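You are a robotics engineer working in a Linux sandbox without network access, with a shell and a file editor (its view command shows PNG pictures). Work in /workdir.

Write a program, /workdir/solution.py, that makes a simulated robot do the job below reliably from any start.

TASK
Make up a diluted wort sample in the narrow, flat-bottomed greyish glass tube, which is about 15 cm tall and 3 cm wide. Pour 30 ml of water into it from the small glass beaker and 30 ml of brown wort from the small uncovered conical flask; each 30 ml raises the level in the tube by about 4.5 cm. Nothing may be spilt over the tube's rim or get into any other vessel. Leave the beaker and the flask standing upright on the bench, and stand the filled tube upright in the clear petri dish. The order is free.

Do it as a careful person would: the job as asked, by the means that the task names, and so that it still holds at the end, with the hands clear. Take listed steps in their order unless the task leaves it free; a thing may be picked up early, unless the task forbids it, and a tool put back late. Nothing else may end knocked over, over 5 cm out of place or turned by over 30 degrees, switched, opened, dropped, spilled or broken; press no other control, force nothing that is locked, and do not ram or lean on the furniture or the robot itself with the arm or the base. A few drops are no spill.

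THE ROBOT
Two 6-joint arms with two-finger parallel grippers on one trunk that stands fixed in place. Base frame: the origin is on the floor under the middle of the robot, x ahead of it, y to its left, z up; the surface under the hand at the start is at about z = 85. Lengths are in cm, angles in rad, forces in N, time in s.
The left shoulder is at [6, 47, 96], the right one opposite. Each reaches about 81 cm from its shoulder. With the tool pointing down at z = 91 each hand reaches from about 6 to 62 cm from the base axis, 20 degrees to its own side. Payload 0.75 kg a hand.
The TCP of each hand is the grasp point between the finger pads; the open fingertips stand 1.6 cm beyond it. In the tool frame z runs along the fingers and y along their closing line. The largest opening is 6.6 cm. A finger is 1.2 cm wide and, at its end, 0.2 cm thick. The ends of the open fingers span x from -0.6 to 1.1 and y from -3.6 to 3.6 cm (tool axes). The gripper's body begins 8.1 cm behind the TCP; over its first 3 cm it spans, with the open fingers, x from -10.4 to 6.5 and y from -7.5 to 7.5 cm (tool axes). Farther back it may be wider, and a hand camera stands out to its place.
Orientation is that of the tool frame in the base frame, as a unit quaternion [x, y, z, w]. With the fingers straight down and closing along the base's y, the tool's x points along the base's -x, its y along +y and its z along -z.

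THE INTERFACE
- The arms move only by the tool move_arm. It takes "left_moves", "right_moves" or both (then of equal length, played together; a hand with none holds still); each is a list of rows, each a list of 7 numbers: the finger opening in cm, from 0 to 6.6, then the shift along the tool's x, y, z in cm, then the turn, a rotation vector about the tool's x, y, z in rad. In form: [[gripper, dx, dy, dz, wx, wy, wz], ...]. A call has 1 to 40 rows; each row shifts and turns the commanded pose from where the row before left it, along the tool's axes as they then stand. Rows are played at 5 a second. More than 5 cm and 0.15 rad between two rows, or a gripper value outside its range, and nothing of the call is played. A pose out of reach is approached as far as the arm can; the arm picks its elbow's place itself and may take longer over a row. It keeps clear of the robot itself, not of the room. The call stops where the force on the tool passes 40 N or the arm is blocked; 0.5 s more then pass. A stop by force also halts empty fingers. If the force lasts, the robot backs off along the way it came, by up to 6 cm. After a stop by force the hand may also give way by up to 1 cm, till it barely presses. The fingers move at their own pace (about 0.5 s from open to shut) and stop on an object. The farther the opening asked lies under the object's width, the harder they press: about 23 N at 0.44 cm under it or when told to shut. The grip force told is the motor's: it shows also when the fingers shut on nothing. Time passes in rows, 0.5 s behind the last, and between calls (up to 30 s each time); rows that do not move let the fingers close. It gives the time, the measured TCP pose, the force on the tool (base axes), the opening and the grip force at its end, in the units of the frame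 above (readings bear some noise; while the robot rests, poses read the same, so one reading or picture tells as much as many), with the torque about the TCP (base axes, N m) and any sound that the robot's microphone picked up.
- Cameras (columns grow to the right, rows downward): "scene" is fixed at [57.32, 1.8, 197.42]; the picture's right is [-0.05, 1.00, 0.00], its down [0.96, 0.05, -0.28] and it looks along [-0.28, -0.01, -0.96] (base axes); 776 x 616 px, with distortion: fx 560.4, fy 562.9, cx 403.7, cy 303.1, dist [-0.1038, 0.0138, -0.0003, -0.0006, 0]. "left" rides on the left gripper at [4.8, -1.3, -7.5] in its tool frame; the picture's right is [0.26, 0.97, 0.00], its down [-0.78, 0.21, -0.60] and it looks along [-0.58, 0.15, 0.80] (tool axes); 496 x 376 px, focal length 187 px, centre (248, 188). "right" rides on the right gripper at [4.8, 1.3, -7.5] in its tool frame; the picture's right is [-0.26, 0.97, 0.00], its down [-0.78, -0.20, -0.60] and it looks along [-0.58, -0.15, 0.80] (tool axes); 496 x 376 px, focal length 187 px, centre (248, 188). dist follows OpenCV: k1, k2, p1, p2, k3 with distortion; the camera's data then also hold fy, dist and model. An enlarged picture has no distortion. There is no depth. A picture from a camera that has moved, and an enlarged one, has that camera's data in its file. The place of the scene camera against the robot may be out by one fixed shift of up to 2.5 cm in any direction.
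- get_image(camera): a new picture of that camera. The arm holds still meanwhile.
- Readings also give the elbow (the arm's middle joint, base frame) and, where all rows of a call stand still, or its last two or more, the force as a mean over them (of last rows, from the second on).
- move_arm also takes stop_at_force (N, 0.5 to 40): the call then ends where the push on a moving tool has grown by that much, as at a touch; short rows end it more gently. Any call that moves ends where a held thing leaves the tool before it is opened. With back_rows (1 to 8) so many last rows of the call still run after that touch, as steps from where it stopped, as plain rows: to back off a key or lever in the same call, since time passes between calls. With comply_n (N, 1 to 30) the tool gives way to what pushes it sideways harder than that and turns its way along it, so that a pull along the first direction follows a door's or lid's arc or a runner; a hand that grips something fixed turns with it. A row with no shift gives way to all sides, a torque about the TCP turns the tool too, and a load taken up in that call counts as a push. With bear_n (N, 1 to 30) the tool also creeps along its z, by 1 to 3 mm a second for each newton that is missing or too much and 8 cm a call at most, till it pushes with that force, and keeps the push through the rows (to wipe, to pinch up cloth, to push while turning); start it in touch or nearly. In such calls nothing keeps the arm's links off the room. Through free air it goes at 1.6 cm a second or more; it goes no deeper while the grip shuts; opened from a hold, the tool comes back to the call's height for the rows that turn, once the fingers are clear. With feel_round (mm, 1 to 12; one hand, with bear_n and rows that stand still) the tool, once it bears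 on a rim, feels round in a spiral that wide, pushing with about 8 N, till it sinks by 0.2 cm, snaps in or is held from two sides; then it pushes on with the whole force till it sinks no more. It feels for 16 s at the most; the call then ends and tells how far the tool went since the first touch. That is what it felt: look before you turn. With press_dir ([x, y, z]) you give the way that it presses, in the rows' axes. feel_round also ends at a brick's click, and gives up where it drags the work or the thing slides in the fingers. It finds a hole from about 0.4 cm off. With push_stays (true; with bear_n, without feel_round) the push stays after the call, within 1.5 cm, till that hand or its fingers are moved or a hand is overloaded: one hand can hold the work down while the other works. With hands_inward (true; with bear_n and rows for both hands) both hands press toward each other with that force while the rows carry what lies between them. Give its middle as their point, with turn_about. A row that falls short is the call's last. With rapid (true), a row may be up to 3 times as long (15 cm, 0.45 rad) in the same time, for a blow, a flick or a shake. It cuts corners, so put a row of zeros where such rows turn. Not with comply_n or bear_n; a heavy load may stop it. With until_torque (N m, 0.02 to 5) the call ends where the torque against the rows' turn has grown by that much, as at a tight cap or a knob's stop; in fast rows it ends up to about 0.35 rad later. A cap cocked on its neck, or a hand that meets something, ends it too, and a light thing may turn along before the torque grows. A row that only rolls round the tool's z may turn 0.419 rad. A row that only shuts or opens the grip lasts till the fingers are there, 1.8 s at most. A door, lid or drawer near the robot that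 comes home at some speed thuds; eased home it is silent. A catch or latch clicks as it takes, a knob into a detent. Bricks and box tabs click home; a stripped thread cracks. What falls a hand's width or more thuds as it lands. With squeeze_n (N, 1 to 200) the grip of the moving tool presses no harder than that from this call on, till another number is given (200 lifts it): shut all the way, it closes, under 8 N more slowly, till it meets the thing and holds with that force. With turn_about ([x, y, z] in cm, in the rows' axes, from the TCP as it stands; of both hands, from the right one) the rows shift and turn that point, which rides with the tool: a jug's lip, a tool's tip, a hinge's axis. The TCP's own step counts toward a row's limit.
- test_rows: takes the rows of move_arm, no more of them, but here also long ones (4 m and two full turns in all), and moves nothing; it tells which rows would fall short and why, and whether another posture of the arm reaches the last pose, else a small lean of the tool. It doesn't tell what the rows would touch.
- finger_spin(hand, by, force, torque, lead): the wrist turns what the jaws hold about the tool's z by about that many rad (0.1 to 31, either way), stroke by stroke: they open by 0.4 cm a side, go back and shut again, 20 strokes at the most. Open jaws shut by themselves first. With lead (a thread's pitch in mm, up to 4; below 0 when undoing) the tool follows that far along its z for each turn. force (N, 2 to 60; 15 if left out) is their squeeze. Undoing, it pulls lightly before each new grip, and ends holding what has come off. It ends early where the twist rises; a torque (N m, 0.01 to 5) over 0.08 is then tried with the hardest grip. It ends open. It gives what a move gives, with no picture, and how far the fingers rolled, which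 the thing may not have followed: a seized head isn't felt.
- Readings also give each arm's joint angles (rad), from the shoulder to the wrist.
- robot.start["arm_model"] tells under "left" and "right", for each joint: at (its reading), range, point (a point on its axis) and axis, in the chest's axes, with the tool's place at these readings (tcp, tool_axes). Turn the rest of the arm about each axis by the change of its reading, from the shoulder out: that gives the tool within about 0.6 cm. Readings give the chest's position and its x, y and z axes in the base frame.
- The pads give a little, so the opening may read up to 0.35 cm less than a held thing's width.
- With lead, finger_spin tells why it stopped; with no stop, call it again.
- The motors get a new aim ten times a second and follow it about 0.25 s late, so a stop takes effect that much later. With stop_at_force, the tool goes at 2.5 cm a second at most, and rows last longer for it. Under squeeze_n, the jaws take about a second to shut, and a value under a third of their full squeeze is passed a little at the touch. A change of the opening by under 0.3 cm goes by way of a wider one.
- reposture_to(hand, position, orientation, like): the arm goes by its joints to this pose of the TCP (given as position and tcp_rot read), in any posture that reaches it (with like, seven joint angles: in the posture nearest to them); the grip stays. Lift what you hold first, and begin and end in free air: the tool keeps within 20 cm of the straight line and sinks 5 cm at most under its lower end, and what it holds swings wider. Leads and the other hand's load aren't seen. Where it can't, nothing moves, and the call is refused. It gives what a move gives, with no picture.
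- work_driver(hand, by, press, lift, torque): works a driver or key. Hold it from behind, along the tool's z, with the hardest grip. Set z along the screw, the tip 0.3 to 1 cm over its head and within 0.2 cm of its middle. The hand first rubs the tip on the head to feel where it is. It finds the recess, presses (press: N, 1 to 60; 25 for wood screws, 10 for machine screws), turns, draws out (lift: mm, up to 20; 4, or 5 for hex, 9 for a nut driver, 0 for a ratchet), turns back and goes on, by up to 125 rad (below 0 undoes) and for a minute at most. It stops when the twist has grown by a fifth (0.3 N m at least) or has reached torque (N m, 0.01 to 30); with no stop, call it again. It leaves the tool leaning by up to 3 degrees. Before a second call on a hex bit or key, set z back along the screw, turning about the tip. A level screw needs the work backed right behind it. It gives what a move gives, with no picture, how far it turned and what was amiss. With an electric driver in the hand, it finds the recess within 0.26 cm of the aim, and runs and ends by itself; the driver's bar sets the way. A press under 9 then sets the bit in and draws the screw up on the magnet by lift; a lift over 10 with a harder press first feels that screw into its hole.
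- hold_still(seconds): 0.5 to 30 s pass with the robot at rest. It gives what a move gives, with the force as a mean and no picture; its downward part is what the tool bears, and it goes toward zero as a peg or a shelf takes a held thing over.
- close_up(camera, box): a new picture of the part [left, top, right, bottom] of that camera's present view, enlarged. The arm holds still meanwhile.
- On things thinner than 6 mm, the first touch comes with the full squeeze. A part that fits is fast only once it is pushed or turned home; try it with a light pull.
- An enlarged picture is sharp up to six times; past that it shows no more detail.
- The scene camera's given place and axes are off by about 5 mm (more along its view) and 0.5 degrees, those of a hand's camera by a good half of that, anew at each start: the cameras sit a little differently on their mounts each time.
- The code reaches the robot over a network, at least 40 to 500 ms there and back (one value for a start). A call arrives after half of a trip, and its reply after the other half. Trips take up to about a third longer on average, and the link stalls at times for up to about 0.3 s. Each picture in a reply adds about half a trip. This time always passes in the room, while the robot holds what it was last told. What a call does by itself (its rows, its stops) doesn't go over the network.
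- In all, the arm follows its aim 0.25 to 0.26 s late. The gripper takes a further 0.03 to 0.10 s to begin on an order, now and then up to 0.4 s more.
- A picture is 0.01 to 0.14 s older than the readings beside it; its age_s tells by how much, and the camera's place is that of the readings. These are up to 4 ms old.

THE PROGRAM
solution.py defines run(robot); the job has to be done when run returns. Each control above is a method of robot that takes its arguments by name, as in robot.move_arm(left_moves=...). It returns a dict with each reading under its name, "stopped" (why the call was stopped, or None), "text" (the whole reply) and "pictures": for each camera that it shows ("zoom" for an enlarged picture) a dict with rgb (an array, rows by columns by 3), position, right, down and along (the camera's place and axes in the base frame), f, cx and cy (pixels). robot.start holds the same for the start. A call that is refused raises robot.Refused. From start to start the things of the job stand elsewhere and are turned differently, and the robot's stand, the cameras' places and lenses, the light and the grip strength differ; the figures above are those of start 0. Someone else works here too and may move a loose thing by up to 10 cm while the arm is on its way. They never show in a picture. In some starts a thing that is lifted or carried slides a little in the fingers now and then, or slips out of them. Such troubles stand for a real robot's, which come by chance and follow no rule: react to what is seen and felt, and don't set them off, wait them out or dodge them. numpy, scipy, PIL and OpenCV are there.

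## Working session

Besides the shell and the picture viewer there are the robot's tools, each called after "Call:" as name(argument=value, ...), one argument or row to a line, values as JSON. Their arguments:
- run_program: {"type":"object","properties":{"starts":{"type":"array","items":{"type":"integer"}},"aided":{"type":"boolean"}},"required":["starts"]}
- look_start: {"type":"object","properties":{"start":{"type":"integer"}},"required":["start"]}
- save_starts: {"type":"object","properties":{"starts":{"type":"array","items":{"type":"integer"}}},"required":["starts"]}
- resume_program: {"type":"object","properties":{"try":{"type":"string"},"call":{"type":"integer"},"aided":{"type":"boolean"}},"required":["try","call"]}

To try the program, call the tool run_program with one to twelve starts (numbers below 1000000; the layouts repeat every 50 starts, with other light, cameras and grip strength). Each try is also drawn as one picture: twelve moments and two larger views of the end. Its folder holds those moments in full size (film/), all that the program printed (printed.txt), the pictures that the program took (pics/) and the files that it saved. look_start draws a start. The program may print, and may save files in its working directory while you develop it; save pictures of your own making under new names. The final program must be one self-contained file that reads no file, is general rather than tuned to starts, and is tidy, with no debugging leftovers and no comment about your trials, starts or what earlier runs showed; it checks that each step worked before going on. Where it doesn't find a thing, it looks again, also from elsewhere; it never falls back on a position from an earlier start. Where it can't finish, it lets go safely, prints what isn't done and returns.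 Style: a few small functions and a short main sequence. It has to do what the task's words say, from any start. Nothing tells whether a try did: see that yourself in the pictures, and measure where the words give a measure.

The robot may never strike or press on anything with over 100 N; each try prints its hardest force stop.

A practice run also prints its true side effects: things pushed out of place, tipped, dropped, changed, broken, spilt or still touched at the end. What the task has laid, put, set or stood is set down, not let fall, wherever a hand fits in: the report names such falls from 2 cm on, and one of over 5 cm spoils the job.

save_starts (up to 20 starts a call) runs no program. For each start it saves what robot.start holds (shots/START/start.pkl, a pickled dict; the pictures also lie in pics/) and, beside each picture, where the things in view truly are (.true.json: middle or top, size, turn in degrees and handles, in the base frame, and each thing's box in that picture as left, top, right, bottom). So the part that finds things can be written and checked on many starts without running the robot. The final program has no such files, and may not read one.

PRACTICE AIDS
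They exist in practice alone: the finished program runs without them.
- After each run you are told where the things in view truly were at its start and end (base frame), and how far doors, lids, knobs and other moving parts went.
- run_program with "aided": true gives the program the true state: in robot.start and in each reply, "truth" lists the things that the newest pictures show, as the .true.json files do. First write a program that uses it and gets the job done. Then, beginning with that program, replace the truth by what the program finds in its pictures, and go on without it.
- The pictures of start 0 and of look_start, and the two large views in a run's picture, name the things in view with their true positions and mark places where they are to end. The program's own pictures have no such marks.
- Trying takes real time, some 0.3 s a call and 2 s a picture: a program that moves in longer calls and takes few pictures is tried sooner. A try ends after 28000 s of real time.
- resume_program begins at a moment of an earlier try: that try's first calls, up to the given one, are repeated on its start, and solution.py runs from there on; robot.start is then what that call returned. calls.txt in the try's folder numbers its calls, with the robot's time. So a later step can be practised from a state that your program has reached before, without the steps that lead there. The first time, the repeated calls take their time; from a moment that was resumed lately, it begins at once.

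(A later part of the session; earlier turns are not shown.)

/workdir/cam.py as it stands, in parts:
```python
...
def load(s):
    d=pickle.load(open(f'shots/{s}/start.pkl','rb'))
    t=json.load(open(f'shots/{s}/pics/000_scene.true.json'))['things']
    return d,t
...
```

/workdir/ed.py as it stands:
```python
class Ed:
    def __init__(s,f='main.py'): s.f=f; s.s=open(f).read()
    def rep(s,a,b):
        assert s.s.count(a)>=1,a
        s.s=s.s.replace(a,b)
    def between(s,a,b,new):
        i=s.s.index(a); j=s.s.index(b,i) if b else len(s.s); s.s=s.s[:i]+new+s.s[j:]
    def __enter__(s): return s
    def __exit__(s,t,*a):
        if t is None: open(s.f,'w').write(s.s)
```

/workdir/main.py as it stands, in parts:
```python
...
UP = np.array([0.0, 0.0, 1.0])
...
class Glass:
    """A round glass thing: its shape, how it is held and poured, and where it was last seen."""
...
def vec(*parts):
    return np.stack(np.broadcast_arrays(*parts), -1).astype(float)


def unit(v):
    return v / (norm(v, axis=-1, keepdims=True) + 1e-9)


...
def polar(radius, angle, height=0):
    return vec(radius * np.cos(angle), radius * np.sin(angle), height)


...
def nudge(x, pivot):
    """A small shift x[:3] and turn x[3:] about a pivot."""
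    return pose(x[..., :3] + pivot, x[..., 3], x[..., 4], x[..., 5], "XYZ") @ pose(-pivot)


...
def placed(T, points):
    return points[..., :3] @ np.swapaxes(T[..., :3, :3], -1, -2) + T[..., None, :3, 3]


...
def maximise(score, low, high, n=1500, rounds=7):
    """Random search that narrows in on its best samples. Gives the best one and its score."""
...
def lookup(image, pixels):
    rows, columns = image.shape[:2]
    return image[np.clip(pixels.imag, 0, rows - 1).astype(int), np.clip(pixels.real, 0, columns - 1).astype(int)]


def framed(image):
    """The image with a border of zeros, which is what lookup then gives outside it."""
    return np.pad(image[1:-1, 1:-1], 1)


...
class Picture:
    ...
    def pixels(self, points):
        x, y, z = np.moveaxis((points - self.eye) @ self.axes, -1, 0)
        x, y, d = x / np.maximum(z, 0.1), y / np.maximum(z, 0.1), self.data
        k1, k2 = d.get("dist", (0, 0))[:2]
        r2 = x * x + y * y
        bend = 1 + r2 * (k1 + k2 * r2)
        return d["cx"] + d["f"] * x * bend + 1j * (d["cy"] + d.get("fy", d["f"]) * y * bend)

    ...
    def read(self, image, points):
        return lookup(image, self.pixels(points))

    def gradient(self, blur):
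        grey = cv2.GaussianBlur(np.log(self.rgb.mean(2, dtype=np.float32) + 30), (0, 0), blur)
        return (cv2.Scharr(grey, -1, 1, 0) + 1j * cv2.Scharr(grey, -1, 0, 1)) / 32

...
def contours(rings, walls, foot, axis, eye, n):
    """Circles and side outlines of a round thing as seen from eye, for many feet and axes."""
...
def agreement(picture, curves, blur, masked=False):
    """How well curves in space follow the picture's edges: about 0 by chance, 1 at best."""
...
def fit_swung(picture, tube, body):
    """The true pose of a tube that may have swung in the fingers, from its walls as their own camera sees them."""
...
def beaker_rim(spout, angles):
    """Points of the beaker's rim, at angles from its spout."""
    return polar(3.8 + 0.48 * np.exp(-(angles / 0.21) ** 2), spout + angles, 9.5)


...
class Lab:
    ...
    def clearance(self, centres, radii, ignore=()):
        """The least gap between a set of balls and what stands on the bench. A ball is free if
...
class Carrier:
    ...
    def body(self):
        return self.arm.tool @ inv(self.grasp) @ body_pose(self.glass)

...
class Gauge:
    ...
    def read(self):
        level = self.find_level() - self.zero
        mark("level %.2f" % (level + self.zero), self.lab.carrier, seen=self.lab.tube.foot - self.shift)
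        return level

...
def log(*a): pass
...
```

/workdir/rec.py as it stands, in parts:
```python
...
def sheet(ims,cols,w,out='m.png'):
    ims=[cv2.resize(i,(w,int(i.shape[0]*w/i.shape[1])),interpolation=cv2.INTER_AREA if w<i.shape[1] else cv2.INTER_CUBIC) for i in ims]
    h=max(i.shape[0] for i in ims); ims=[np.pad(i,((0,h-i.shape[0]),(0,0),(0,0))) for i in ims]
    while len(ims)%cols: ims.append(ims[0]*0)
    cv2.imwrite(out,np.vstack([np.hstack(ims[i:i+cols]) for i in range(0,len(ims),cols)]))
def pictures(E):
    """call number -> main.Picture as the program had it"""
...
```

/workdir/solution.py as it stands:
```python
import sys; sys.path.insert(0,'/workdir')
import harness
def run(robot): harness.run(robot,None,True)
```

View /workdir/m.png

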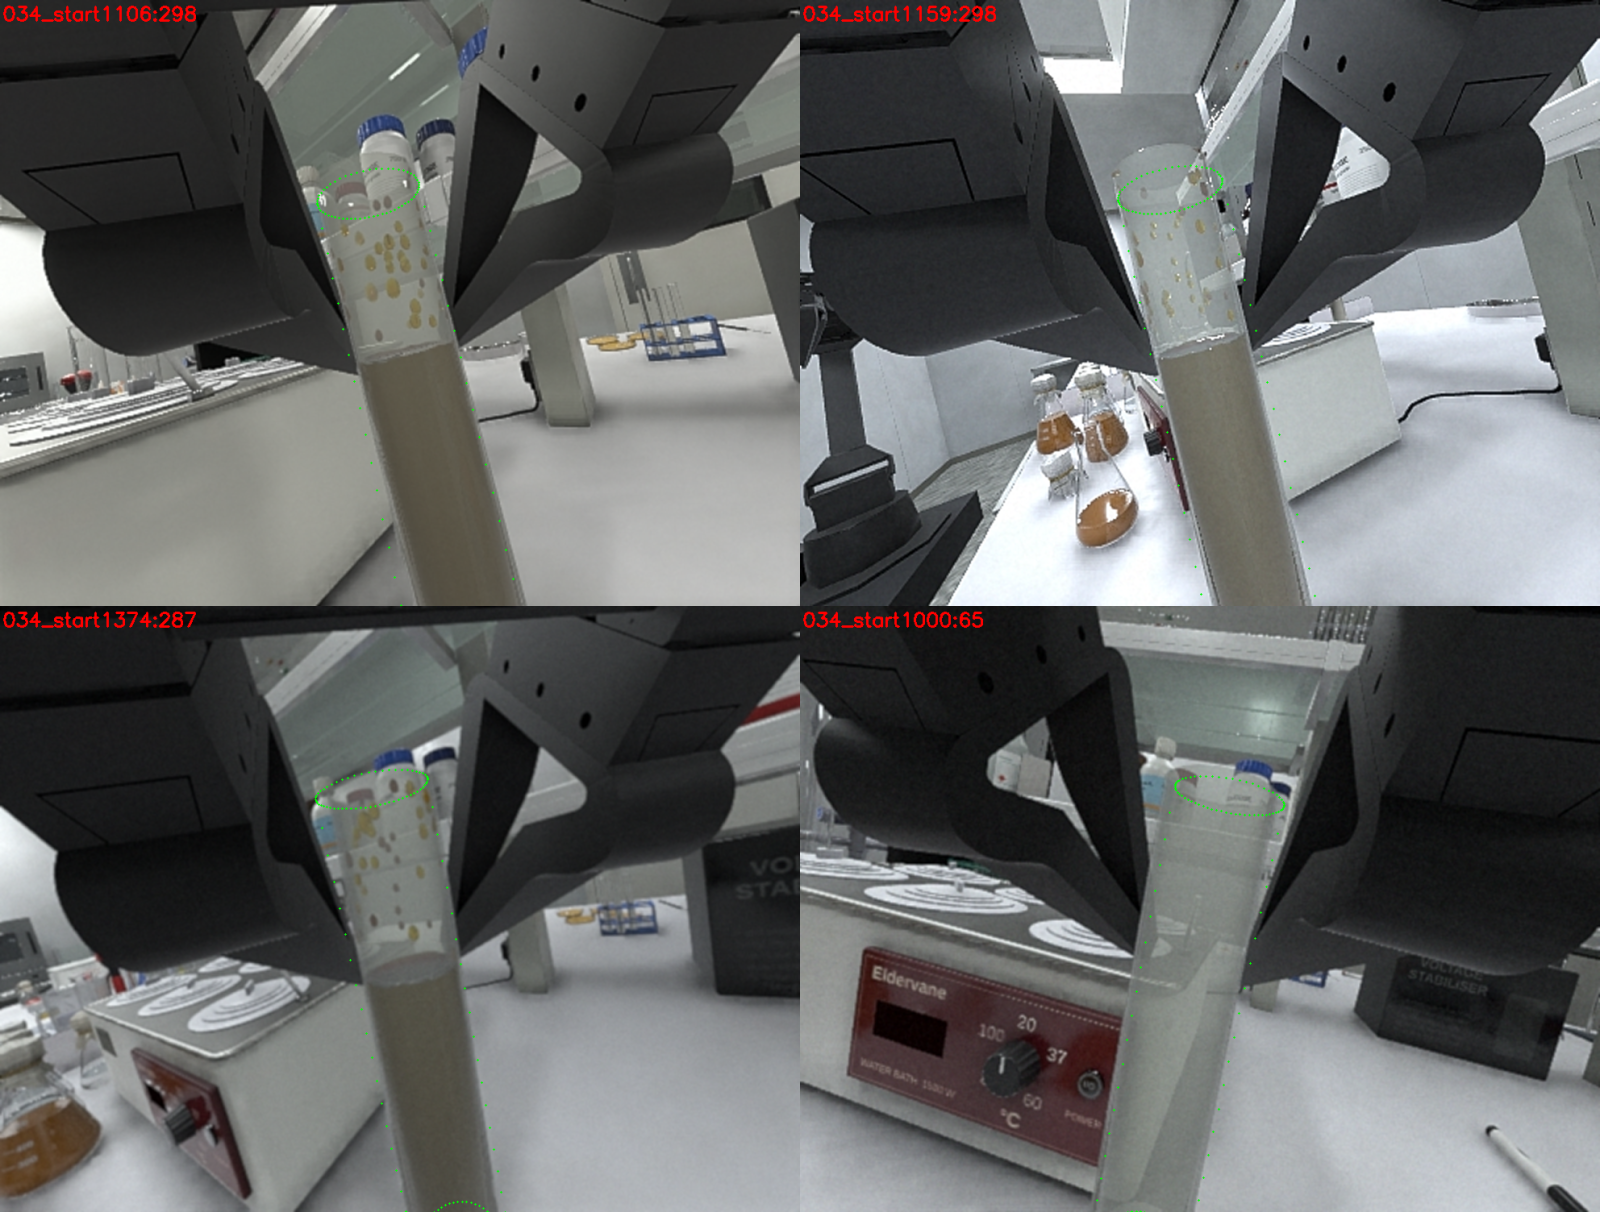

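```bash
cd /workdir; cat > k3.py <<'E'
import sys,cv2,rec,numpy as np, main as M, glob, pickle
out=[]
for d in sorted(glob.glob('runs/03[2-9]*')):
    try: E=rec.load(d)
    except Exception: continue
    P=rec.pictures(E)
    for m in E:
        if m['call']=='mark' and m['mark']=='lean':
            p=P[m['n']]()
            if p.camera=='scene': continue
            out.append(dict(id=d[5:]+':%d'%m['n'],data=p.data,eye=p.eye,axes=p.axes,body=m['believed'],tool=m['tool'],truth=m['truth']['tube']))
pickle.dump(out,open('lean.pkl','wb')); print(len(out))
E
python3 k3.py; cat > k4.py <<'E'
import sys,cv2,rec,numpy as np, main as M, pickle
from numpy.linalg import norm
D=pickle.load(open('lean.pkl','rb'))
tube=M.Glass("tube", ((1.56, 0), (1.56, 15)), ((1.56, 0), (1.56, 15)),grip_at=(0, 11.2))
def pic(d):
    p=M.Picture(d['data'],np.eye(4)); p.eye=d['eye']; p.axes=d['axes']; return p
if __name__=='__main__':
    ims=[]
    for d in D:
        if d['id'] not in sys.argv[1:]: continue
        p=pic(d); T=M.fit_swung(p,tube,d['body']); print(d['id'],np.degrees(np.arccos(T[2,2])),d['truth']['tilt'])
        rows=[]
        for side in (0,1):
            z=np.array([p.pixels(M.contours((),((r,3.5),(r,13)),T[:3,3],T[:3,2],p.eye,1500)[side]) for r in np.linspace(1.1,1.9,100)])
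            im=cv2.remap(p.rgb[...,::-1],(z.real-.5).astype('f4'),(z.imag-.5).astype('f4'),cv2.INTER_CUBIC)
            rows.append(im[::-1] if side==0 else im)
        ims.append(np.ascontiguousarray(np.vstack(rows).transpose(1,0,2)[::-1]))
    rec.sheet(ims,6,260)
E
python3 k4.py 034_start1106:298 034_start1159:298 034_start1374:287 034_start1426:292 034_start1000:65 034_start1000:298
```

```text
69
034_start1000:65 0.6194837827206086 1
034_start1000:298 4.141258912527767 1
034_start1106:298 11.238408164605547 2
034_start1159:298 2.6986070358041676 1
034_start1374:287 6.1182660625285115 3
034_start1426:292 6.025833518617061 1
```

View /workdir/m.png

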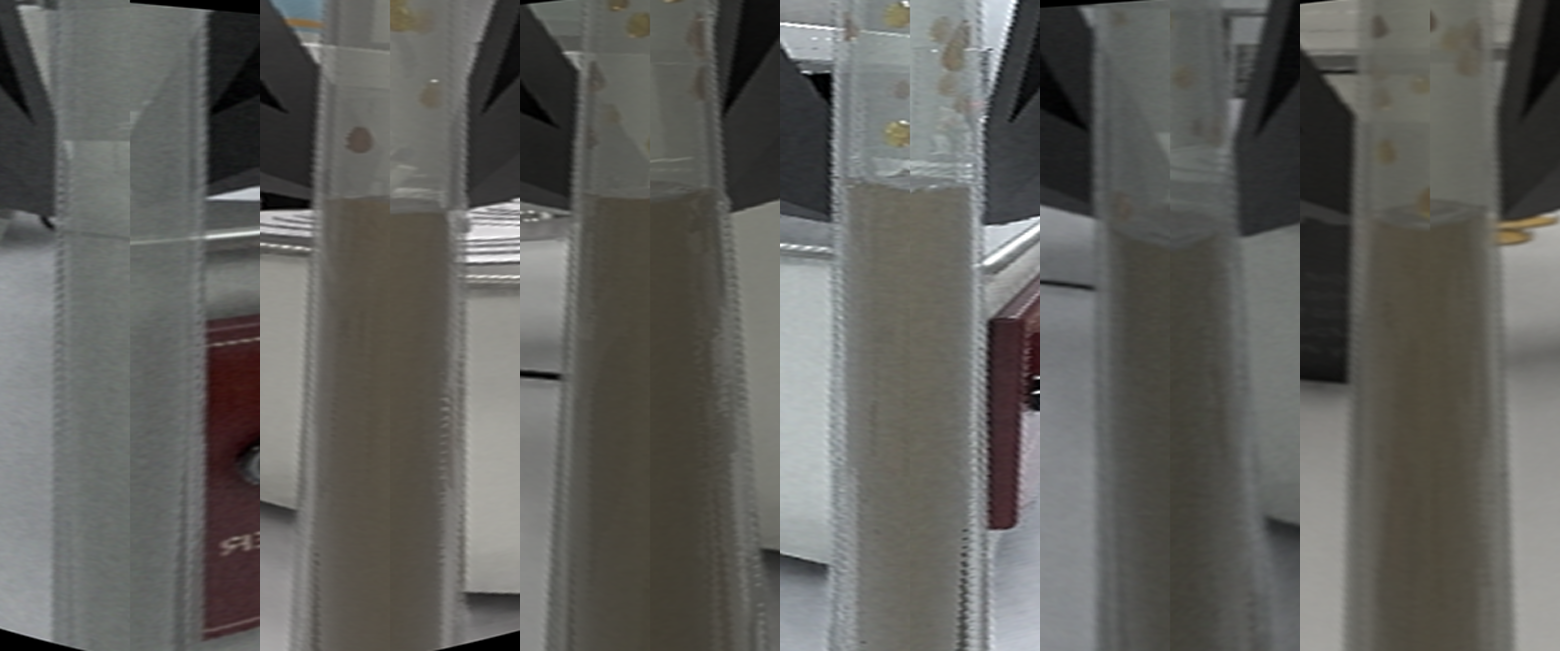

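```bash
cd /workdir; cat > k5.py <<'E'
import sys,numpy as np, main as M, cv2
from main import *
from k4 import D,pic,tube
def fit(picture,body,terms,lo=4.5,hi=11.5,blur=0.5,n=180,reach=np.array([0.4, 1.3, 0, 0.4, 0.07, 0]),N=9000):
    pivot = tube.grip_at[1] * UP
    def match(x):
        T = body @ nudge(x, pivot)
        return sum(w*agreement(picture,contours((), ((r, lo), (r, hi)), T[:, :3, 3], T[:, :3, 2], picture.eye, n),blur) for r,w in terms)
    x, score = maximise(match, -reach, reach, N, 10)
    return body@nudge(x,pivot),score,x
V={'old':dict(terms=((1.56,.5),(1.46,.5))),
'a':dict(terms=((1.56,.5),(1.46,.5),(1.68,-.5))),
'b':dict(terms=((1.56,1),(1.68,-1))),
'c':dict(terms=((1.56,1),(1.46,.3),(1.66,-.5),(1.74,-.5))),
'd':dict(terms=((1.56,1),(1.46,.3),(1.66,-.5),(1.74,-.5)),lo=3.5,hi=12.5),
}
if __name__=='__main__':
  for k in sys.argv[1:]:
    e=[];s=[]
    for d in D:
        T,sc,x=fit(pic(d),d['body'],**V[k]); e.append(np.degrees(np.arccos(T[2,2]))-d['truth']['tilt']); s.append(sc)
    e=np.array(e); print(k,'rms',np.sqrt((e**2).mean()).round(2),'>3:',[(D[i]['id'],round(float(e[i]),1)) for i in np.where(abs(e)>3)[0]],'min score',np.sort(s)[:4],flush=True)
E
export OMP_NUM_THREADS=1; (python3 k5.py old a b > o1.txt &) ; python3 k5.py c d; sleep 30; cat o1.txt
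```

```text
c rms 1.56 >3: [('034_start1159:75', 8.7), ('034_start1374:290', -3.5)] min score [0.64 0.77 0.79 0.84]
d rms 1.33 >3: [('033_start808:270', 4.3), ('034_start1106:301', -4.8), ('034_start1374:290', -4.4)] min score [0.58 0.66 0.7  0.71]
old rms 2.05 >3: [('033_start686:310', 3.2), ('034_start1106:76', 3.6), ('034_start1106:298', 5.7), ('034_start1106:301', -7.4), ('034_start1159:301', -4.8), ('034_start1374:290', -4.7), ('034_start1426:292', 3.4), ('034_start1426:295', -4.6)] min score [0.44 0.45 0.47 0.48]
a rms 2.13 >3: [('032_start477:77', 3.3), ('034_start1159:75', 13.9), ('034_start1374:287', 3.4), ('034_start1374:290', -3.3)] min score [0.48 0.51 0.52 0.54]
b rms 1.39 >3: [('033_start866:325', 6.7)] min score [0.54 0.63 0.67 0.7 ]
```

```bash
cd /workdir; cat > k6.py <<'E'
import sys,numpy as np, main as M, cv2
from main import *
from k4 import D,pic,tube
def fit(picture,body,lo=4,hi=12,seg=2,w=1.,neg=1.,c=3,reach=np.array([0.4, 1.3, 0, 0.4, 0.07, 0]),N=6000,prior=0.0,pw=2):
    pivot = tube.grip_at[1] * UP
    g=picture.gradient(0.8); g=framed(g/(abs(g)+c*np.percentile(abs(g),30)+0.002))
    def walls(T,r): return contours((), ((r, lo), (r, hi)), T[:, :3, 3], T[:, :3, 2], picture.eye, 177)
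    def match(x):
        T = body @ nudge(x, pivot)
        s=agreement(picture,walls(T,1.56),.5)-neg*agreement(picture,walls(T,1.68),.5)
        px=picture.pixels(np.array([walls(T,r) for r in (1.3,1.62)])); px=np.linspace(*px,9)
        d=px[...,-1:]-px[...,:1]
        a=(lookup(g,px)*np.conj(d)/abs(d)).imag
        coh=(abs(a.reshape(a.shape[:-1]+(seg,-1)).mean(-1))**pw).mean((0,1,3))
        return (s+w*coh)*(1-prior*abs(x[:,3]))
    x, score = maximise(match, -reach, reach, N, 10)
    return body@nudge(x,pivot),score,x
V={'a':dict(w=4),'b':dict(w=10),'c':dict(w=10,seg=1),'d':dict(w=10,seg=3),'e':dict(w=0),'f':dict(w=0,prior=.3)}
if __name__=='__main__':
  for k in sys.argv[1:]:
    e=[];s=[]
    for d in D:
        T,sc,x=fit(pic(d),d['body'],**V[k]); e.append(np.degrees(np.arccos(T[2,2]))-d['truth']['tilt']); s.append(sc)
    e=np.array(e); print(k,'rms',np.sqrt((e**2).mean()).round(2),'>2.5:',[(D[i]['id'],round(float(e[i]),1)) for i in np.where(abs(e)>2.5)[0]],'min score',np.sort(s)[:4],flush=True)
E
export OMP_NUM_THREADS=1; python3 k6.py a b e > o1.txt & python3 k6.py c d f; wait; cat o1.txt
```

```text
c rms 3.66 >2.5: [('032_start477:48', 2.8), ('032_start803:17', 3.9), ('032_start808:18', 2.6), ('032_start813:44', 3.1), ('033_start111:48', 4.4), ('033_start808:23', 14.6), ('034_start1106:76', 6.2), ('034_start1106:298', 7.5), ('034_start1106:301', -10.1), ('034_start1159:75', 5.0), ('034_start1159:298', 3.2), ('034_start1159:301', -2.5), ('034_start1210:326', 18.0), ('034_start1374:290', -3.3), ('034_start1426:292', 2.6)] min score [1.01 1.08 1.12 1.16]
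d rms 2.67 >2.5: [('032_start803:17', 3.0), ('032_start813:17', 15.8), ('033_start111:48', 3.6), ('033_start111:276', -2.8), ('033_start686:53', 2.7), ('033_start686:313', -3.2), ('033_start866:325', 4.9), ('033_start866:367', 3.0), ('034_start1106:76', 2.8), ('034_start1106:298', 3.5), ('034_start1106:301', -3.3), ('034_start1159:298', 3.4), ('034_start1159:301', -2.7), ('034_start1374:287', 4.4), ('034_start1374:290', -3.8), ('034_start1426:292', 2.6)] min score [1.81 1.83 1.94 2.03]
f rms 1.51 >2.5: [('032_start686:17', 2.9), ('033_start111:276', -4.3), ('033_start866:325', 3.7), ('033_start866:367', 2.9), ('034_start1106:301', -2.9), ('034_start1159:301', -2.5), ('034_start1374:290', -4.6)] min score [0.49 0.59 0.64 0.64]
a rms 1.67 >2.5: [('033_start111:48', 3.3), ('033_start111:276', -3.0), ('033_start686:313', -3.1), ('033_start866:367', 3.1), ('034_start1106:301', -4.0), ('034_start1159:298', 3.8), ('034_start1159:301', -2.7), ('034_start1374:287', 2.9), ('034_start1374:290', -4.6)] min score [0.98 1.01 1.02 1.02]
b rms 2.25 >2.5: [('032_start803:17', 4.0), ('033_start111:48', 3.7), ('033_start111:276', -3.0), ('033_start111:279', 4.1), ('033_start686:53', 2.6), ('033_start686:313', -2.7), ('033_start866:364', 7.5), ('033_start866:367', 2.9), ('034_start1106:298', 7.4), ('034_start1106:301', -4.2), ('034_start1159:298', 4.0), ('034_start1159:301', -2.6), ('034_start1374:287', 3.2), ('034_start1374:290', -4.6), ('034_start1426:292', 2.6)] min score [1.36 1.43 1.55 1.58]
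e rms 1.51 >2.5: [('032_start686:17', 3.0), ('033_start111:279', 3.1), ('033_start857:322', -2.6), ('033_start866:325', 6.8), ('033_start866:367', 3.0), ('034_start1106:301', -2.9)] min score [0.49 0.6  0.65 0.65]
```

```bash
cd /workdir; cat > k7.py <<'E'
import sys,numpy as np, main as M, cv2
from main import *
from k4 import D,pic,tube
import k5
def fit(picture,body,lo=4,hi=12,terms=((0,1),(.12,-1)),rough=True,w=(.4,.25),blur=.5):
    if rough: body=k5.fit(picture,body,**k5.V['b'],N=4000)[0]
    normals=[];sc=[]
    for inner,outer in zip(*(contours((), ((r, lo), (r, hi)), body[:3,3], body[:3,2], picture.eye, 360) for r in (1.56,1.66))):
        t = np.linspace(0, 1, len(inner))[:, None]
        def wall(x): return inner + 10*(outer - inner) * (x[:, :1, None] * (1 - t) + x[:, 1:, None] * t)
        x, score = maximise(lambda x: sum(k*agreement(picture, [wall(x+o)], blur) for o,k in terms), -np.array(w), w,3000)
        ends = wall(x[None])[0, [0, -1]] - picture.eye
        normals.append(np.cross(*ends)); sc.append(score)
    axis = unit(np.cross(*normals))
    return axis*np.sign(axis[2]),min(sc)
V={'a':dict(),'b':dict(rough=False,w=(1,.5)),'c':dict(terms=((0,1),(.08,-.5),(.15,-.5))),'d':dict(terms=((0,1),(.08,-.5),(.15,-.5),(-.08,.3))),'e':dict(terms=((0,1),(.08,-.5),(.15,-.5),(-.08,.3)),rough=False,w=(1,.5)),'f':dict(terms=((0,1),(.08,-.33),(.14,-.33),(.2,-.33),(-.08,.3)),lo=3.5,hi=12.5)}
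if __name__=='__main__':
  for k in sys.argv[1:]:
    e=[];s=[]
    for d in D:
        a,sc=fit(pic(d),d['body'],**V[k]); e.append(np.degrees(np.arccos(a[2]))-d['truth']['tilt']); s.append(sc)
    e=np.array(e); print(k,'rms',np.sqrt((e**2).mean()).round(2),'>2.5:',[(D[i]['id'],round(float(e[i]),1)) for i in np.where(abs(e)>2.5)[0]],'min score',np.sort(s)[:4],flush=True)
E
export OMP_NUM_THREADS=1; python3 k7.py a b e > o1.txt & python3 k7.py c d f; wait; cat o1.txt
```

```text
c rms 1.18 >2.5: [('033_start866:325', 5.0), ('034_start1159:75', 2.7), ('034_start1374:290', -2.9)] min score [0.42 0.44 0.46 0.51]
d rms 1.19 >2.5: [('034_start1374:290', -4.3)] min score [0.54 0.57 0.61 0.63]
f rms 1.45 >2.5: [('033_start857:319', -7.3), ('034_start1106:301', -2.6), ('034_start1159:75', 2.6), ('034_start1374:290', -3.3)] min score [0.48 0.55 0.56 0.56]
a rms 1.14 >2.5: [('032_start686:17', 2.9), ('033_start866:325', 4.1), ('034_start1374:290', -2.6)] min score [0.45 0.47 0.47 0.52]
b rms 2.3 >2.5: [('032_start686:17', 3.4), ('032_start808:106', 3.2), ('033_start866:325', 6.0), ('034_start1159:75', 15.8), ('034_start1374:290', -2.9)] min score [0.44 0.45 0.45 0.5 ]
e rms 1.06 >2.5: [('032_start686:17', 2.6), ('034_start1159:75', 3.2), ('034_start1374:290', -3.0)] min score [0.58 0.6  0.61 0.61]
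```

```bash
cd /workdir; python3 - <<'E'
from ed import Ed
with Ed() as e:
    e.between('def fit_swung(','def beaker_rim(','''def fit_outline(picture, wall, outward):
    """The plane through the eye that grazes a glass wall, as its outward normal.
    Of the wall's several parallel edges, the outline is the one with none beyond it."""
    def line(shifts):
        return wall + outward * np.linspace(*shifts.T, len(wall), axis=-1)[..., None]

    def match(shifts):
        return sum(weight * agreement(picture, [line(shifts + beyond)], 0.5)
                   for beyond, weight in ((-0.08, 0.3), (0, 1), (0.08, -0.5), (0.15, -0.5)))

    shifts, _ = maximise(match, (-1, -0.5), (1, 0.5), 5000)
    normal = np.cross(*line(shifts)[[0, -1]] - picture.eye)
    return unit(normal * (normal @ outward[0]))


def fit_swung(picture, tube, body):
    """The true pose of a tube that may have swung in the fingers, from its outlines as their own camera sees them."""
    pivot = tube.grip_at[1] * UP
    walls, wider = (contours((), ((r, 4), (r, 12)), body[:3, 3], body[:3, 2], picture.eye, 360)
                    for r in (tube.radius, tube.radius + 0.1))
    normals = np.array([fit_outline(picture, a, 10 * (b - a)) for a, b in zip(walls, wider)]) @ body[:3, :3]
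    eye, axis = (picture.eye - body[:3, 3]) @ body[:3, :3], np.cross(*normals)
    shift = np.linalg.solve(normals[:, :2], normals @ (eye - pivot) - tube.radius)
    x = np.r_[shift, 0, np.arctan(vec(-axis[1], axis[0], 0) / axis[2])]
    log("swung", x[:2], np.degrees(x[3:5]), 0)
    return body @ nudge(x, pivot) if all(abs(x) <= (0.6, 1.8, 0, 0.45, 0.1, 0)) else body


''')
    e.rep("if norm((seen - self.body)[:3, 2]) < 0.08:","if norm((seen - self.body)[:3, 2]) < 0.09:")
E
cat > k8.py <<'E'
import sys,numpy as np, main as M
from k4 import D,pic,tube
L=[]; M.log=lambda *a:L.append(a)
for rep in range(2):
  e=[];p=[]
  for d in D:
    T=M.fit_swung(pic(d),tube,d['body']); e.append(np.degrees(np.arccos(T[2,2]))-d['truth']['tilt'])
    c=np.array(d['truth']['centre']); p.append(np.r_[(c-M.placed(T,7.5*M.UP[None])[0])[:2],(c-M.placed(d['body'],7.5*M.UP[None])[0])[:2]])
    if T is d['body'] or abs(e[-1])>2.5: print(d['id'],L[-1],d['truth']['tilt'],T is d['body'])
  print(np.sqrt(np.mean(np.square(e))),np.sqrt(np.mean(np.square(p),0)))
print(np.abs([np.r_[l[1],l[2]] for l in L]).max(0))
E
python3 k8.py
```

```text
034_start1159:75 ('swung', array([ 0.02, -0.65]), array([-2.95,  1.  ]), 0) 2 False
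034_start1374:290 ('swung', array([-0.05, -0.06]), array([-3.1 ,  1.13]), 0) 7 False
1.0571796153415998 [0.46 0.39 0.57 0.4 ]
032_start686:17 ('swung', array([-0.17,  0.78]), array([2.93, 0.21]), 0) 1 False
034_start1159:75 ('swung', array([ 0.02, -0.68]), array([-2.76,  0.95]), 0) 2 False
034_start1374:290 ('swung', array([-0.05, -0.06]), array([-2.33,  1.06]), 0) 7 False
1.129252667638113 [0.46 0.39 0.57 0.4 ]
[ 0.31  1.13 15.79  3.34]
```

```bash
cd /workdir; awk '/#15[6-9] |#1[6-9][0-9] |#2[0-9][0-9] /' runs/034_start1054/log.txt | grep -v -e 'MARK level' -e ' fit ' | cut -c1-150 | awk 'NR<22 || /final|down|held|released|survey|TEXT/'; grep -n -i -e thud -e heard runs/034_start1054/log.txt | cut -c1-200
```

```text
#156 t=376 survey [('flask', array([-0.66,  0.21])), ('beaker', array([-0.41,  0.24])), ('dish', array([-0.68,  0.35])), ('tube', array([-0.54,  0.18]
#156 t=376 plan flask left 1 [ 0.27 -1.84 -0.32 11.66 14.94  0.15  0.13] 0.12 [1.75 2.91 1.12 2.08 1.12 2.28 1.24 2.98]
#156 t=376 watch [ 0.96 21.02 29.81  1.  ] -0.04 [0.92 1.72 1.5  3.31 2.59]
#159 t=397 MARK hover flask w=6.60 tilt 0.3 true 0 true-believed [ 0.77 -0.35 -4.91] lag [-0.08  0.13 -0.09]
#163 t=401 MARK before grip flask w=6.60 tilt 0.3 true 0 true-believed [ 0.65 -0.25  0.12] lag [ 0.03  0.03 -0.12]
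#165 t=404 MARK gripped flask w=3.27 tilt 0.3 true 1 true-believed [ 0.72 -0.27  0.14] lag [ 0.05  0.15 -0.14]
#166 t=407 MARK ~ flask w=3.27 tilt 0.7 true 1 true-believed [ 0.73 -0.19  0.22] lag [-0.01 -0.03 -0.58]
#166 t=407 MARK lifted flask w=3.27 tilt 0.7 true 1 true-believed [ 0.73 -0.19  0.22] lag [-0.01 -0.03 -0.58]
#167 t=411 MARK ~ flask w=3.27 tilt 52.4 true 51 true-believed [ 0.47 -0.27  0.01] lag [-0.32 -0.1  -1.43]
#173 t=422 MARK ~ flask w=3.27 tilt 70.6 true 69 true-believed [ 0.47 -0.19 -0.06] lag [-0.42  0.2  -1.26]
#183 t=431 heldfit [-0.08 -0.17  0.16] [ 1.13 -0.9 ] 0.51 0.51
#183 t=431 MARK held flask w=3.27 tilt 71.5 true 70 true-believed [ 0.49 -0.18 -0.06] lag [0.22 0.03 0.07]
#184 t=434 MARK ~ flask w=3.27 tilt 70.9 true 71 true-believed [ 0.66 -0.17 -0.13] lag [ 0.14  0.01 -0.22]
#184 t=434 MARK measured flask w=3.27 tilt 70.9 true 71 true-believed [ 0.66 -0.17 -0.13] lag [ 0.14  0.01 -0.22]
#185 t=436 MARK ~ flask w=3.27 tilt 78.5 true 78 true-believed [ 0.6  -0.08 -0.09] lag [0.28 0.01 0.19]
#189 t=440 MARK ~ flask w=3.27 tilt 78.7 true 78 true-believed [ 0.59 -0.12 -0.12] lag [0.02 0.04 0.18]
#191 t=441 MARK ~ flask w=3.27 tilt 79.5 true 79 true-believed [ 0.63 -0.11 -0.11] lag [-0.02  0.03  0.18]
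#193 t=443 MARK ~ flask w=3.27 tilt 79.7 true 79 true-believed [ 0.59 -0.15 -0.14] lag [-0.1  -0.02  0.19]
#195 t=444 MARK ~ flask w=3.27 tilt 80.5 true 80 true-believed [ 0.59 -0.12 -0.15] lag [-0.11 -0.04  0.2 ]
#197 t=446 MARK ~ flask w=3.27 tilt 81.2 true 81 true-believed [ 0.62 -0.15 -0.13] lag [-0.13 -0.01  0.21]
#199 t=448 MARK ~ flask w=3.27 tilt 81.1 true 81 true-believed [ 0.63 -0.14 -0.12] lag [-0.13 -0.02  0.18]
#235 t=482 MARK final level 4.95 flask w=3.27 tilt 71.9 true 72 true-believed [ 0.57 -0.14 -0.16] lag [ 0.05 -0.15  0.42]
#242 t=499 MARK held flask w=3.27 tilt 0.8 true 1 true-believed [ 0.76 -0.29  0.03] lag [ 0.09 -0.08  0.07]
#250 t=511 MARK down -1.1 flask w=3.27 tilt 1.9 true 0 true-believed [ 0.61 -0.23  0.05] lag [ 0.19 -0.26  1.05]
#254 t=516 MARK released flask w=6.57 tilt 1.7 true 0 true-believed [ 0.69 -0.36  0.11] lag [ 0.17 -0.22  0.31]
#262 t=529 survey [('flask', array([-0.68,  0.32])), ('beaker', array([-0.41,  0.24])), ('dish', array([-0.68,  0.38])), ('tube', array([-0.53,  0.23]
#292 t=586 heldfit [-0.13  0.48  0.17] [ 1.2  -0.55] 0.37 0.37
#292 t=586 MARK held beaker w=0.39 tilt 55.9 true 56 true-believed [ 0.67 -0.75  0.19] lag [-0.19  0.01  0.56]
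```

```bash
cd /workdir; python3 - <<'E'
import rec,numpy as np
E=rec.load('runs/034_start1054')
for e in E:
    if e['call'] in('move_arm','get_image') and (126<=e['n']<=134 or 144<=e['n']<=153):
        r=e['read']; print(e['n'],e['call'],len(e['kw'].get('left_moves',[])),r['clock'],r['left_position'],r['left_grip_width'],r['left_gripper_force'],e['truth']['flask']['centre'],e['truth']['flask']['tilt'],r['text'][:0])
E
```

```text
126 move_arm 1 324.1 [39.94, 17.83, 96.58] 6.6 0.1 [41.5, 18.7, 92.1] 0 
127 move_arm 3 325.5 [40.06, 17.87, 96.33] 5.07 0.1 [41.5, 18.7, 92.1] 0 
128 move_arm 3 326.9 [40.09, 17.95, 96.27] 3.27 32.3 [41.6, 18.9, 92.1] 1 
129 move_arm 11 330.1 [40.15, 17.47, 110.44] 0.0 24.9 [42.1, 20.3, 92.1] 0 
130 move_arm 3 331.5 [39.96, 17.7, 111.26] 6.6 0.0 [42.1, 20.3, 92.1] 0 
131 move_arm 2 332.7 [39.95, 17.79, 111.05] 6.6 0.0 [42.1, 20.3, 92.1] 0 
132 move_arm 36 340.7 [14.36, 24.31, 118.11] 6.6 0.0 [42.1, 20.3, 92.1] 0 
133 get_image 0 340.7 [14.36, 24.31, 118.11] 6.6 0.0 [42.1, 20.3, 92.1] 0 
144 move_arm 8 361.1 [40.61, 19.34, 96.59] 6.6 0.0 [42.1, 20.3, 92.1] 0 
145 move_arm 3 362.5 [40.68, 19.32, 96.55] 5.07 0.0 [42.1, 20.3, 92.1] 0 
146 move_arm 3 363.9 [40.69, 19.37, 96.56] 3.24 31.9 [42.0, 20.3, 92.1] 0 
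147 move_arm 14 367.6 [40.61, 19.32, 114.64] 0.0 24.5 [42.3, 17.2, 92.1] 0 
148 move_arm 3 369.0 [40.4, 19.45, 114.83] 6.6 0.0 [42.3, 17.2, 92.1] 0 
149 move_arm 3 370.4 [40.63, 19.13, 114.24] 6.6 0.2 [42.3, 17.2, 92.1] 0 
150 move_arm 26 376.4 [14.25, 24.41, 118.04] 6.6 0.0 [42.3, 17.2, 92.1] 0 
151 get_image 0 376.4 [14.25, 24.41, 118.04] 6.6 0.0 [42.3, 17.2, 92.1] 0 
```

```bash
cd /workdir; cat > k9.py <<'E'
"""final level from the holding hand's own camera"""
import sys,cv2,rec,numpy as np, main as M, glob
from main import *
tube=M.Glass("tube", ((1.56, 0), (1.56, 15)), ((1.56, 0), (1.56, 15)),grip_at=(0, 11.2))
ims=[]
for d in sorted(glob.glob('runs/'+sys.argv[1]+'*')):
    E=rec.load(d); P=rec.pictures(E)
    ms=[e for e in E if e['call']=='mark' and e['mark']=='lean']
    if not ms: continue
    m=ms[-1]; z=P[m['n']](); p=P[m['n']-1]()
    T=fit_swung(z,tube,m['believed'])
    eye=(p.eye-T[:3,3])@T[:3,:3]; az=np.arctan2(eye[1],eye[0])
    H=np.arange(17,7,-.02); pts=placed(T,polar(1.5,az+np.linspace(-1.2,1.2,120),H[:,None]))
    px=p.pixels(pts); im=cv2.remap(p.rgb[...,::-1],(px.real-.5).astype('f4'),(px.imag-.5).astype('f4'),cv2.INTER_CUBIC)
    im=cv2.normalize(im,None,0,255,cv2.NORM_MINMAX)
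    for h in np.arange(8,17,.5):
        y=int((17-h)/.02); cv2.line(im,(0,y),(12 if h%1==0 else 6,y),(0,0,255),1)
        if h%1==0: cv2.putText(im,'%d'%h,(13,y+4),0,.35,(0,0,255),1)
    cv2.putText(im,d.split('start')[1]+' '+open(d+'/printed.txt').read().split()[-2],(3,12),0,.45,(255,0,0),1); ims.append(im)
rec.sheet(ims,12,150)
E
python3 k9.py 034
```

```text
(no output)
```

View /workdir/m.png

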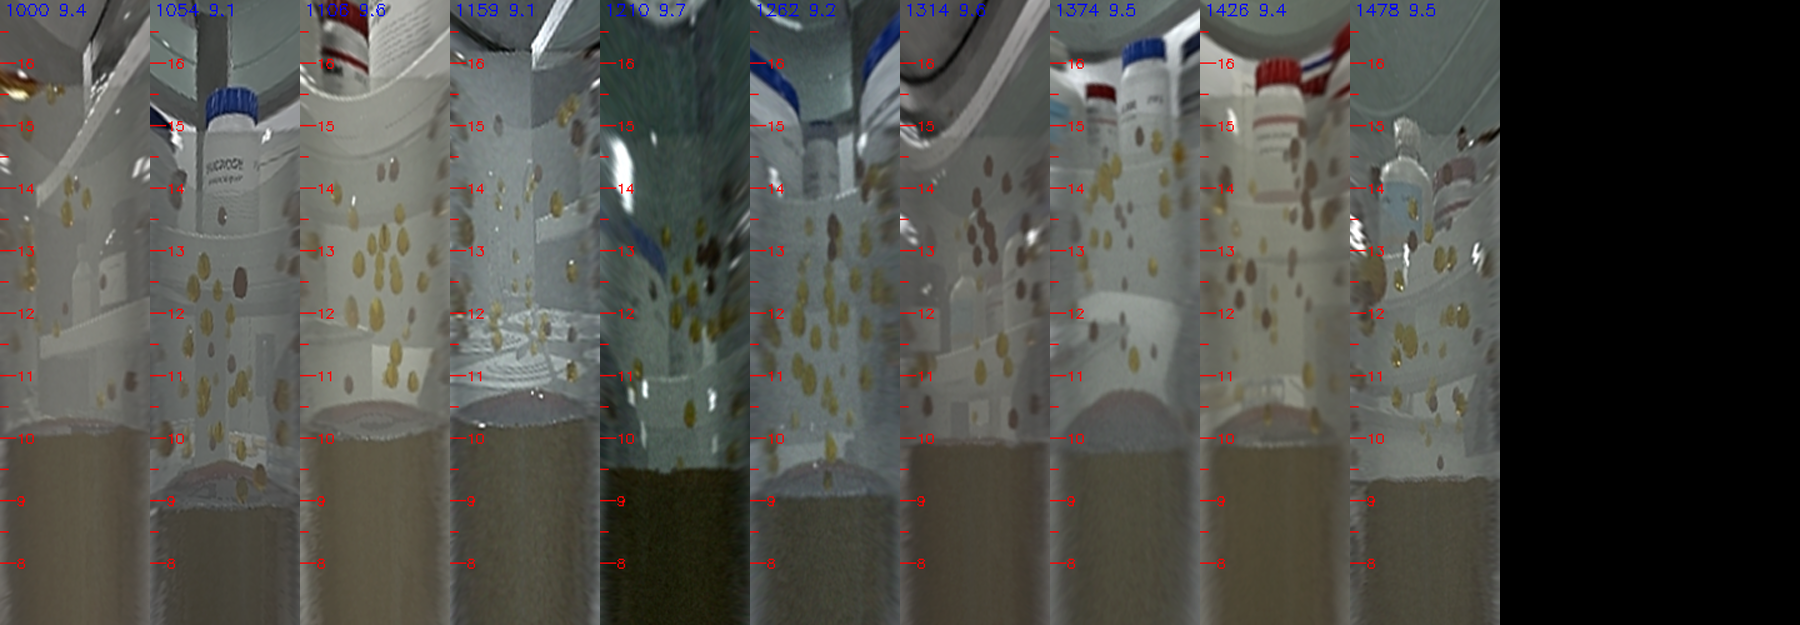

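```bash
cd /workdir; cat > k10.py <<'E'
import sys,rec,glob,numpy as np
for d in sorted(sum((glob.glob('runs/'+a+'*') for a in sys.argv[1:]),[])):
    E=rec.load(d)
    for i,m in enumerate(E):
        if m['call']=='mark' and m['mark'].startswith('down'):
            g=m['glass']; mv=[e for e in E[:i] if e['call']=='move_arm'][-4:]
            rel=next(e for e in E[i:] if e['call']=='mark' and e['mark']=='released')
            print(d[5:],g,m['mark'],'z',[e['truth'][g]['centre'][2] for e in mv],'Fz',[e['read'][m['arm']+'_contact_force'][2] for e in mv],'tilt',m['truth'][g]['tilt'],'rel',np.subtract(rel['truth'][g]['centre'],m['truth'][g]['centre']), 'dish off',np.subtract(rel['truth'][g]['centre'],rel['truth']['dish']['centre'])[:2] if g=='tube' and rel['truth'][g]['centre'][2]>92.7 else '')
E
python3 k10.py 034
```

```text
034_start1000 tube down -1.7 z [93.6, 93.0, 92.6, 92.5] Fz [6.4, 5.6, 7.1, 10.3] tilt 2 rel [ 0.2 -0.2  0. ] dish off 
034_start1000 flask down -1.1 z [92.9, 92.3, 92.1, 92.1] Fz [5.7, 4.5, 8.6, 12.7] tilt 0 rel [0.  0.1 0. ] dish off 
034_start1000 beaker down -0.5 z [91.0, 90.4, 89.9, 89.8] Fz [5.3, 5.2, 7.2, 13.8] tilt 0 rel [0. 0. 0.] dish off 
034_start1000 tube down -1.7 z [93.8, 93.2, 92.9, 92.9] Fz [4.7, 3.8, 7.3, 8.7] tilt 0 rel [-0.1  0.1  0. ] dish off [0.2 1. ]
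034_start1054 beaker down -1.1 z [90.9, 90.3, 89.8, 89.8] Fz [5.5, 6.1, 10.4, 18.6] tilt 0 rel [0.1 0.  0. ] dish off 
034_start1054 tube down -1.1 z [93.4, 92.7, 92.5, 92.5] Fz [5.7, 4.5, 8.1, 12.3] tilt 1 rel [-0.1  0.   0. ] dish off 
034_start1054 flask down -1.1 z [93.0, 92.4, 92.1, 92.1] Fz [5.6, 4.4, 8.2, 8.5] tilt 0 rel [ 0.1 -0.1  0. ] dish off 
034_start1054 beaker down -1.1 z [90.5, 90.1, 89.8, 89.8] Fz [5.2, 5.0, 10.0, 23.3] tilt 0 rel [0.3 0.  0. ] dish off 
034_start1054 tube down -1.7 z [93.6, 93.2, 92.9, 92.9] Fz [5.0, 5.1, 6.1, 7.8] tilt 1 rel [0. 0. 0.] dish off [ 0.1 -0.3]
034_start1106 tube down -1.1 z [93.5, 93.0, 92.5, 92.5] Fz [5.5, 4.8, 6.6, 9.0] tilt 0 rel [0. 0. 0.] dish off 
034_start1106 flask down -1.7 z [92.3, 92.2, 92.2, 92.2] Fz [2.4, 4.8, 6.4, 8.4] tilt 1 rel [ 0.1  0.2 -0.1] dish off 
034_start1106 beaker down -0.5 z [90.8, 90.4, 89.8, 89.8] Fz [4.8, 5.6, 4.2, 14.8] tilt 1 rel [-0.1 -0.1  0. ] dish off 
034_start1106 tube down -1.7 z [94.3, 93.7, 93.1, 93.0] Fz [4.0, 5.1, 4.9, 6.2] tilt 10 rel [-1.1 -0.8 -0.1] dish off [-1.9 -0.7]
034_start1159 tube down -1.1 z [93.5, 93.0, 92.5, 92.5] Fz [5.1, 5.6, 6.0, 8.8] tilt 2 rel [-0.1  0.1  0. ] dish off 
034_start1159 flask down -1.1 z [93.2, 92.5, 92.2, 92.1] Fz [4.9, 4.0, 6.2, 9.8] tilt 1 rel [0. 0. 0.] dish off 
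034_start1159 beaker down -1.1 z [91.0, 90.5, 89.9, 89.9] Fz [5.5, 5.4, 6.0, 16.8] tilt 2 rel [ 0.1  0.2 -0.1] dish off 
034_start1159 tube down -1.7 z [93.8, 93.2, 93.0, 93.0] Fz [5.1, 5.2, 8.1, 12.4] tilt 9 rel [-0.3 -0.9 -0.1] dish off [-0.9 -1.8]
034_start1210 beaker down -0.5 z [91.6, 90.9, 90.4, 90.2] Fz [4.3, 5.6, 5.3, 11.2] tilt 8 rel [-0.4  0.2 -0.4] dish off 
034_start1210 tube down -1.1 z [93.6, 92.9, 92.5, 92.5] Fz [4.7, 5.9, 6.3, 10.1] tilt 1 rel [0.  0.1 0. ] dish off 
034_start1210 flask down -0.5 z [93.2, 92.6, 92.2, 92.2] Fz [3.7, 4.9, 6.7, 12.3] tilt 2 rel [-0.2 -0.1 -0.1] dish off 
034_start1210 beaker down 0.1 z [91.6, 91.0, 90.4, 90.1] Fz [4.5, 4.8, 5.2, 15.3] tilt 7 rel [-0.4  0.1 -0.3] dish off 
034_start1210 tube down -1.7 z [94.9, 94.3, 93.7, 93.0] Fz [5.2, 5.6, 3.7, 3.9] tilt 1 rel [-0.1 -0.1 -0.1] dish off [-0.8 -0.9]
034_start1262 tube down -1.7 z [93.9, 93.3, 92.8, 92.5] Fz [5.3, 4.7, 4.1, 5.9] tilt 2 rel [ 0.2 -0.2  0. ] dish off 
034_start1262 flask down -0.5 z [93.2, 92.6, 92.1, 92.1] Fz [3.9, 3.3, 5.3, 10.3] tilt 0 rel [0.1 0.  0. ] dish off 
034_start1262 beaker down -1.1 z [91.0, 90.4, 89.9, 89.8] Fz [5.0, 5.1, 7.2, 15.3] tilt 1 rel [ 0.3 -0.1  0. ] dish off 
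034_start1262 tube down -1.7 z [94.2, 93.5, 93.0, 92.9] Fz [4.2, 4.6, 4.2, 5.2] tilt 2 rel [0.2 0.  0. ] dish off [0.2 0.1]
034_start1314 beaker down -1.7 z [90.5, 90.1, 90.0, 89.9] Fz [-5.0, 3.8, 5.6, 12.0] tilt 2 rel [0.1 0.1 0. ] dish off 
034_start1314 beaker down -0.5 z [91.1, 90.5, 90.0, 90.0] Fz [4.8, 5.1, 5.7, 11.9] tilt 3 rel [ 0.   0.1 -0.2] dish off 
034_start1314 flask down -0.5 z [93.4, 92.8, 92.2, 92.1] Fz [5.8, 5.4, 5.1, 10.3] tilt 1 rel [0.1 0.  0. ] dish off 
034_start1314 beaker down -0.5 z [90.9, 90.2, 89.9, 89.9] Fz [5.8, 4.8, 9.1, 16.6] tilt 1 rel [ 0.   0.  -0.1] dish off 
034_start1314 tube down -1.1 z [93.7, 93.1, 92.9, 92.9] Fz [4.1, 4.2, 6.9, 8.8] tilt 2 rel [-0.3  0.2  0. ] dish off [-0.1  0.2]
034_start1374 tube down 1.3 z [93.6, 93.1, 92.6, 92.6] Fz [6.5, 5.0, 7.8, 9.5] tilt 3 rel [ 0.2 -0.3 -0.1] dish off 
034_start1374 flask down -1.1 z [92.9, 92.3, 92.2, 92.2] Fz [5.0, 6.5, 8.2, 12.0] tilt 2 rel [-0.1  0.1 -0.1] dish off 
034_start1374 beaker down -0.5 z [91.2, 90.5, 90.0, 89.9] Fz [4.8, 4.0, 4.1, 12.5] tilt 1 rel [ 0.   0.1 -0.1] dish off 
034_start1374 tube down -1.7 z [93.9, 93.3, 93.0, 93.0] Fz [5.1, 4.4, 8.1, 10.4] tilt 6 rel [-0.8 -0.3 -0.1] dish off [-1.4 -0.1]
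034_start1426 tube down -1.1 z [93.5, 92.9, 92.5, 92.5] Fz [6.2, 5.2, 6.4, 10.2] tilt 1 rel [-0.2  0.1  0. ] dish off 
034_start1426 flask down -0.5 z [92.9, 92.3, 92.1, 92.1] Fz [3.3, 2.5, 7.9, 12.6] tilt 0 rel [0. 0. 0.] dish off 
034_start1426 beaker down -0.5 z [91.4, 90.7, 90.1, 89.9] Fz [4.9, 4.5, 4.9, 14.8] tilt 1 rel [-0.1  0.  -0.1] dish off 
034_start1426 tube down -1.7 z [93.8, 93.2, 93.0, 93.0] Fz [4.9, 4.0, 6.3, 10.2] tilt 4 rel [-0.6  0.2 -0.1] dish off [-0.6 -0.1]
034_start1478 tube down -1.7 z [93.2, 92.6, 92.5, 92.5] Fz [5.6, 3.8, 7.5, 10.0] tilt 1 rel [ 0.1 -0.1  0. ] dish off 
034_start1478 flask down 0.1 z [93.3, 92.8, 92.3, 92.2] Fz [2.8, 2.9, 4.3, 9.5] tilt 3 rel [-0.1 -0.3 -0.1] dish off 
034_start1478 beaker down -1.1 z [90.7, 90.2, 89.8, 89.8] Fz [5.0, 5.8, 10.4, 17.4] tilt 0 rel [ 0.  -0.1  0. ] dish off 
034_start1478 tube down -1.7 z [94.0, 93.3, 92.9, 92.9] Fz [3.8, 3.5, 3.8, 5.7] tilt 1 rel [-0.1  0.   0. ] dish off [ 0.  -0.1]
```

```bash
cd /workdir; grep MOVED runs/0[23]*/log.txt | cut -c1-200; python3 - <<'E'
from ed import Ed
with Ed() as e:
    e.rep("np.linspace(3.1, -1.7, 9)","np.linspace(3.1, -2.9, 11)")
E
cat skew_solution.py
```

```text
runs/025_start425/log.txt:#301 t=488 MOVED beaker [45.6, -10.0, 90.3] [45.6, -9.5, 89.8] 0 [14.57, 25.63, 118.0] [41.36, -7.76, 109.56]
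runs/031_start686/log.txt:#358 t=646 MOVED tube [62.8, 3.6, 92.2] [61.4, 1.7, 87.9] 82 [14.21, 25.27, 117.54] [63.82, 4.75, 102.84]
import sys; sys.path.insert(0,'/workdir')
import importlib, harness, numpy as np, os
importlib.reload(harness)
def job(r):
    import main as M
    take=M.Carrier.take; g=np.random.default_rng(int(os.getcwd().split('start')[-1]))
    def skew(self):
        if self.glass.name!='tube': return take(self)
        nominal=self.grasp; pitch=-np.arcsin(nominal[2,2])
        d=g.uniform(.15,.26)*(1 if pitch<0.4 else g.choice([-1,1])); dz=g.uniform(0,2.3)
        odd=M.pose((0,0,dz))@nominal@M.pose(b=d)
        if self.arm.ease(M.lip_pose(self.route[:2])@odd).min()>0.5: self.grasp=odd; M.log('SKEW',np.degrees(d),dz)
        take(self); self.grasp=nominal; self.move(self.stance)
    M.Carrier.take=skew
    M.run(r)
def run(robot): harness.run(robot,job)
```

```bash
cd /workdir; cat > moved_solution.py <<'E'
import sys; sys.path.insert(0,'/workdir')
import importlib, harness, numpy as np, os
importlib.reload(harness)
def job(r):
    import main as M
    g=np.random.default_rng(int(os.getcwd().split('start')[-1]))
    todo={'flask':['flask','tube'],'beaker':['beaker'],'serve':['dish','tube']}
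    def stale(lab,key):
        if todo[key]:
            t=getattr(lab,todo[key].pop(0))
            for _ in range(99):
                f=t.foot+M.polar(g.uniform(3,10),g.uniform(0,7))
                if lab.clearance(f[None],t.radius,[t])>3 and lab.wide['scene'].read(lab.room,f)>t.radius+1 and f[0]<max(t.foot[0],45): break
            M.log('STALE',t.name,f-t.foot); t.foot=f
    pour,serve=M.pour,M.serve
    def p(lab,glass,how): stale(lab,glass.name); pour(lab,glass,how)
    def s(lab): stale(lab,'serve'); serve(lab)
    M.pour,M.serve=p,s
    M.run(r)
def run(robot): harness.run(robot,job,True)
E
cp moved_solution.py solution.py; cp main.py main_v13.py
```

```text
(no output)
```

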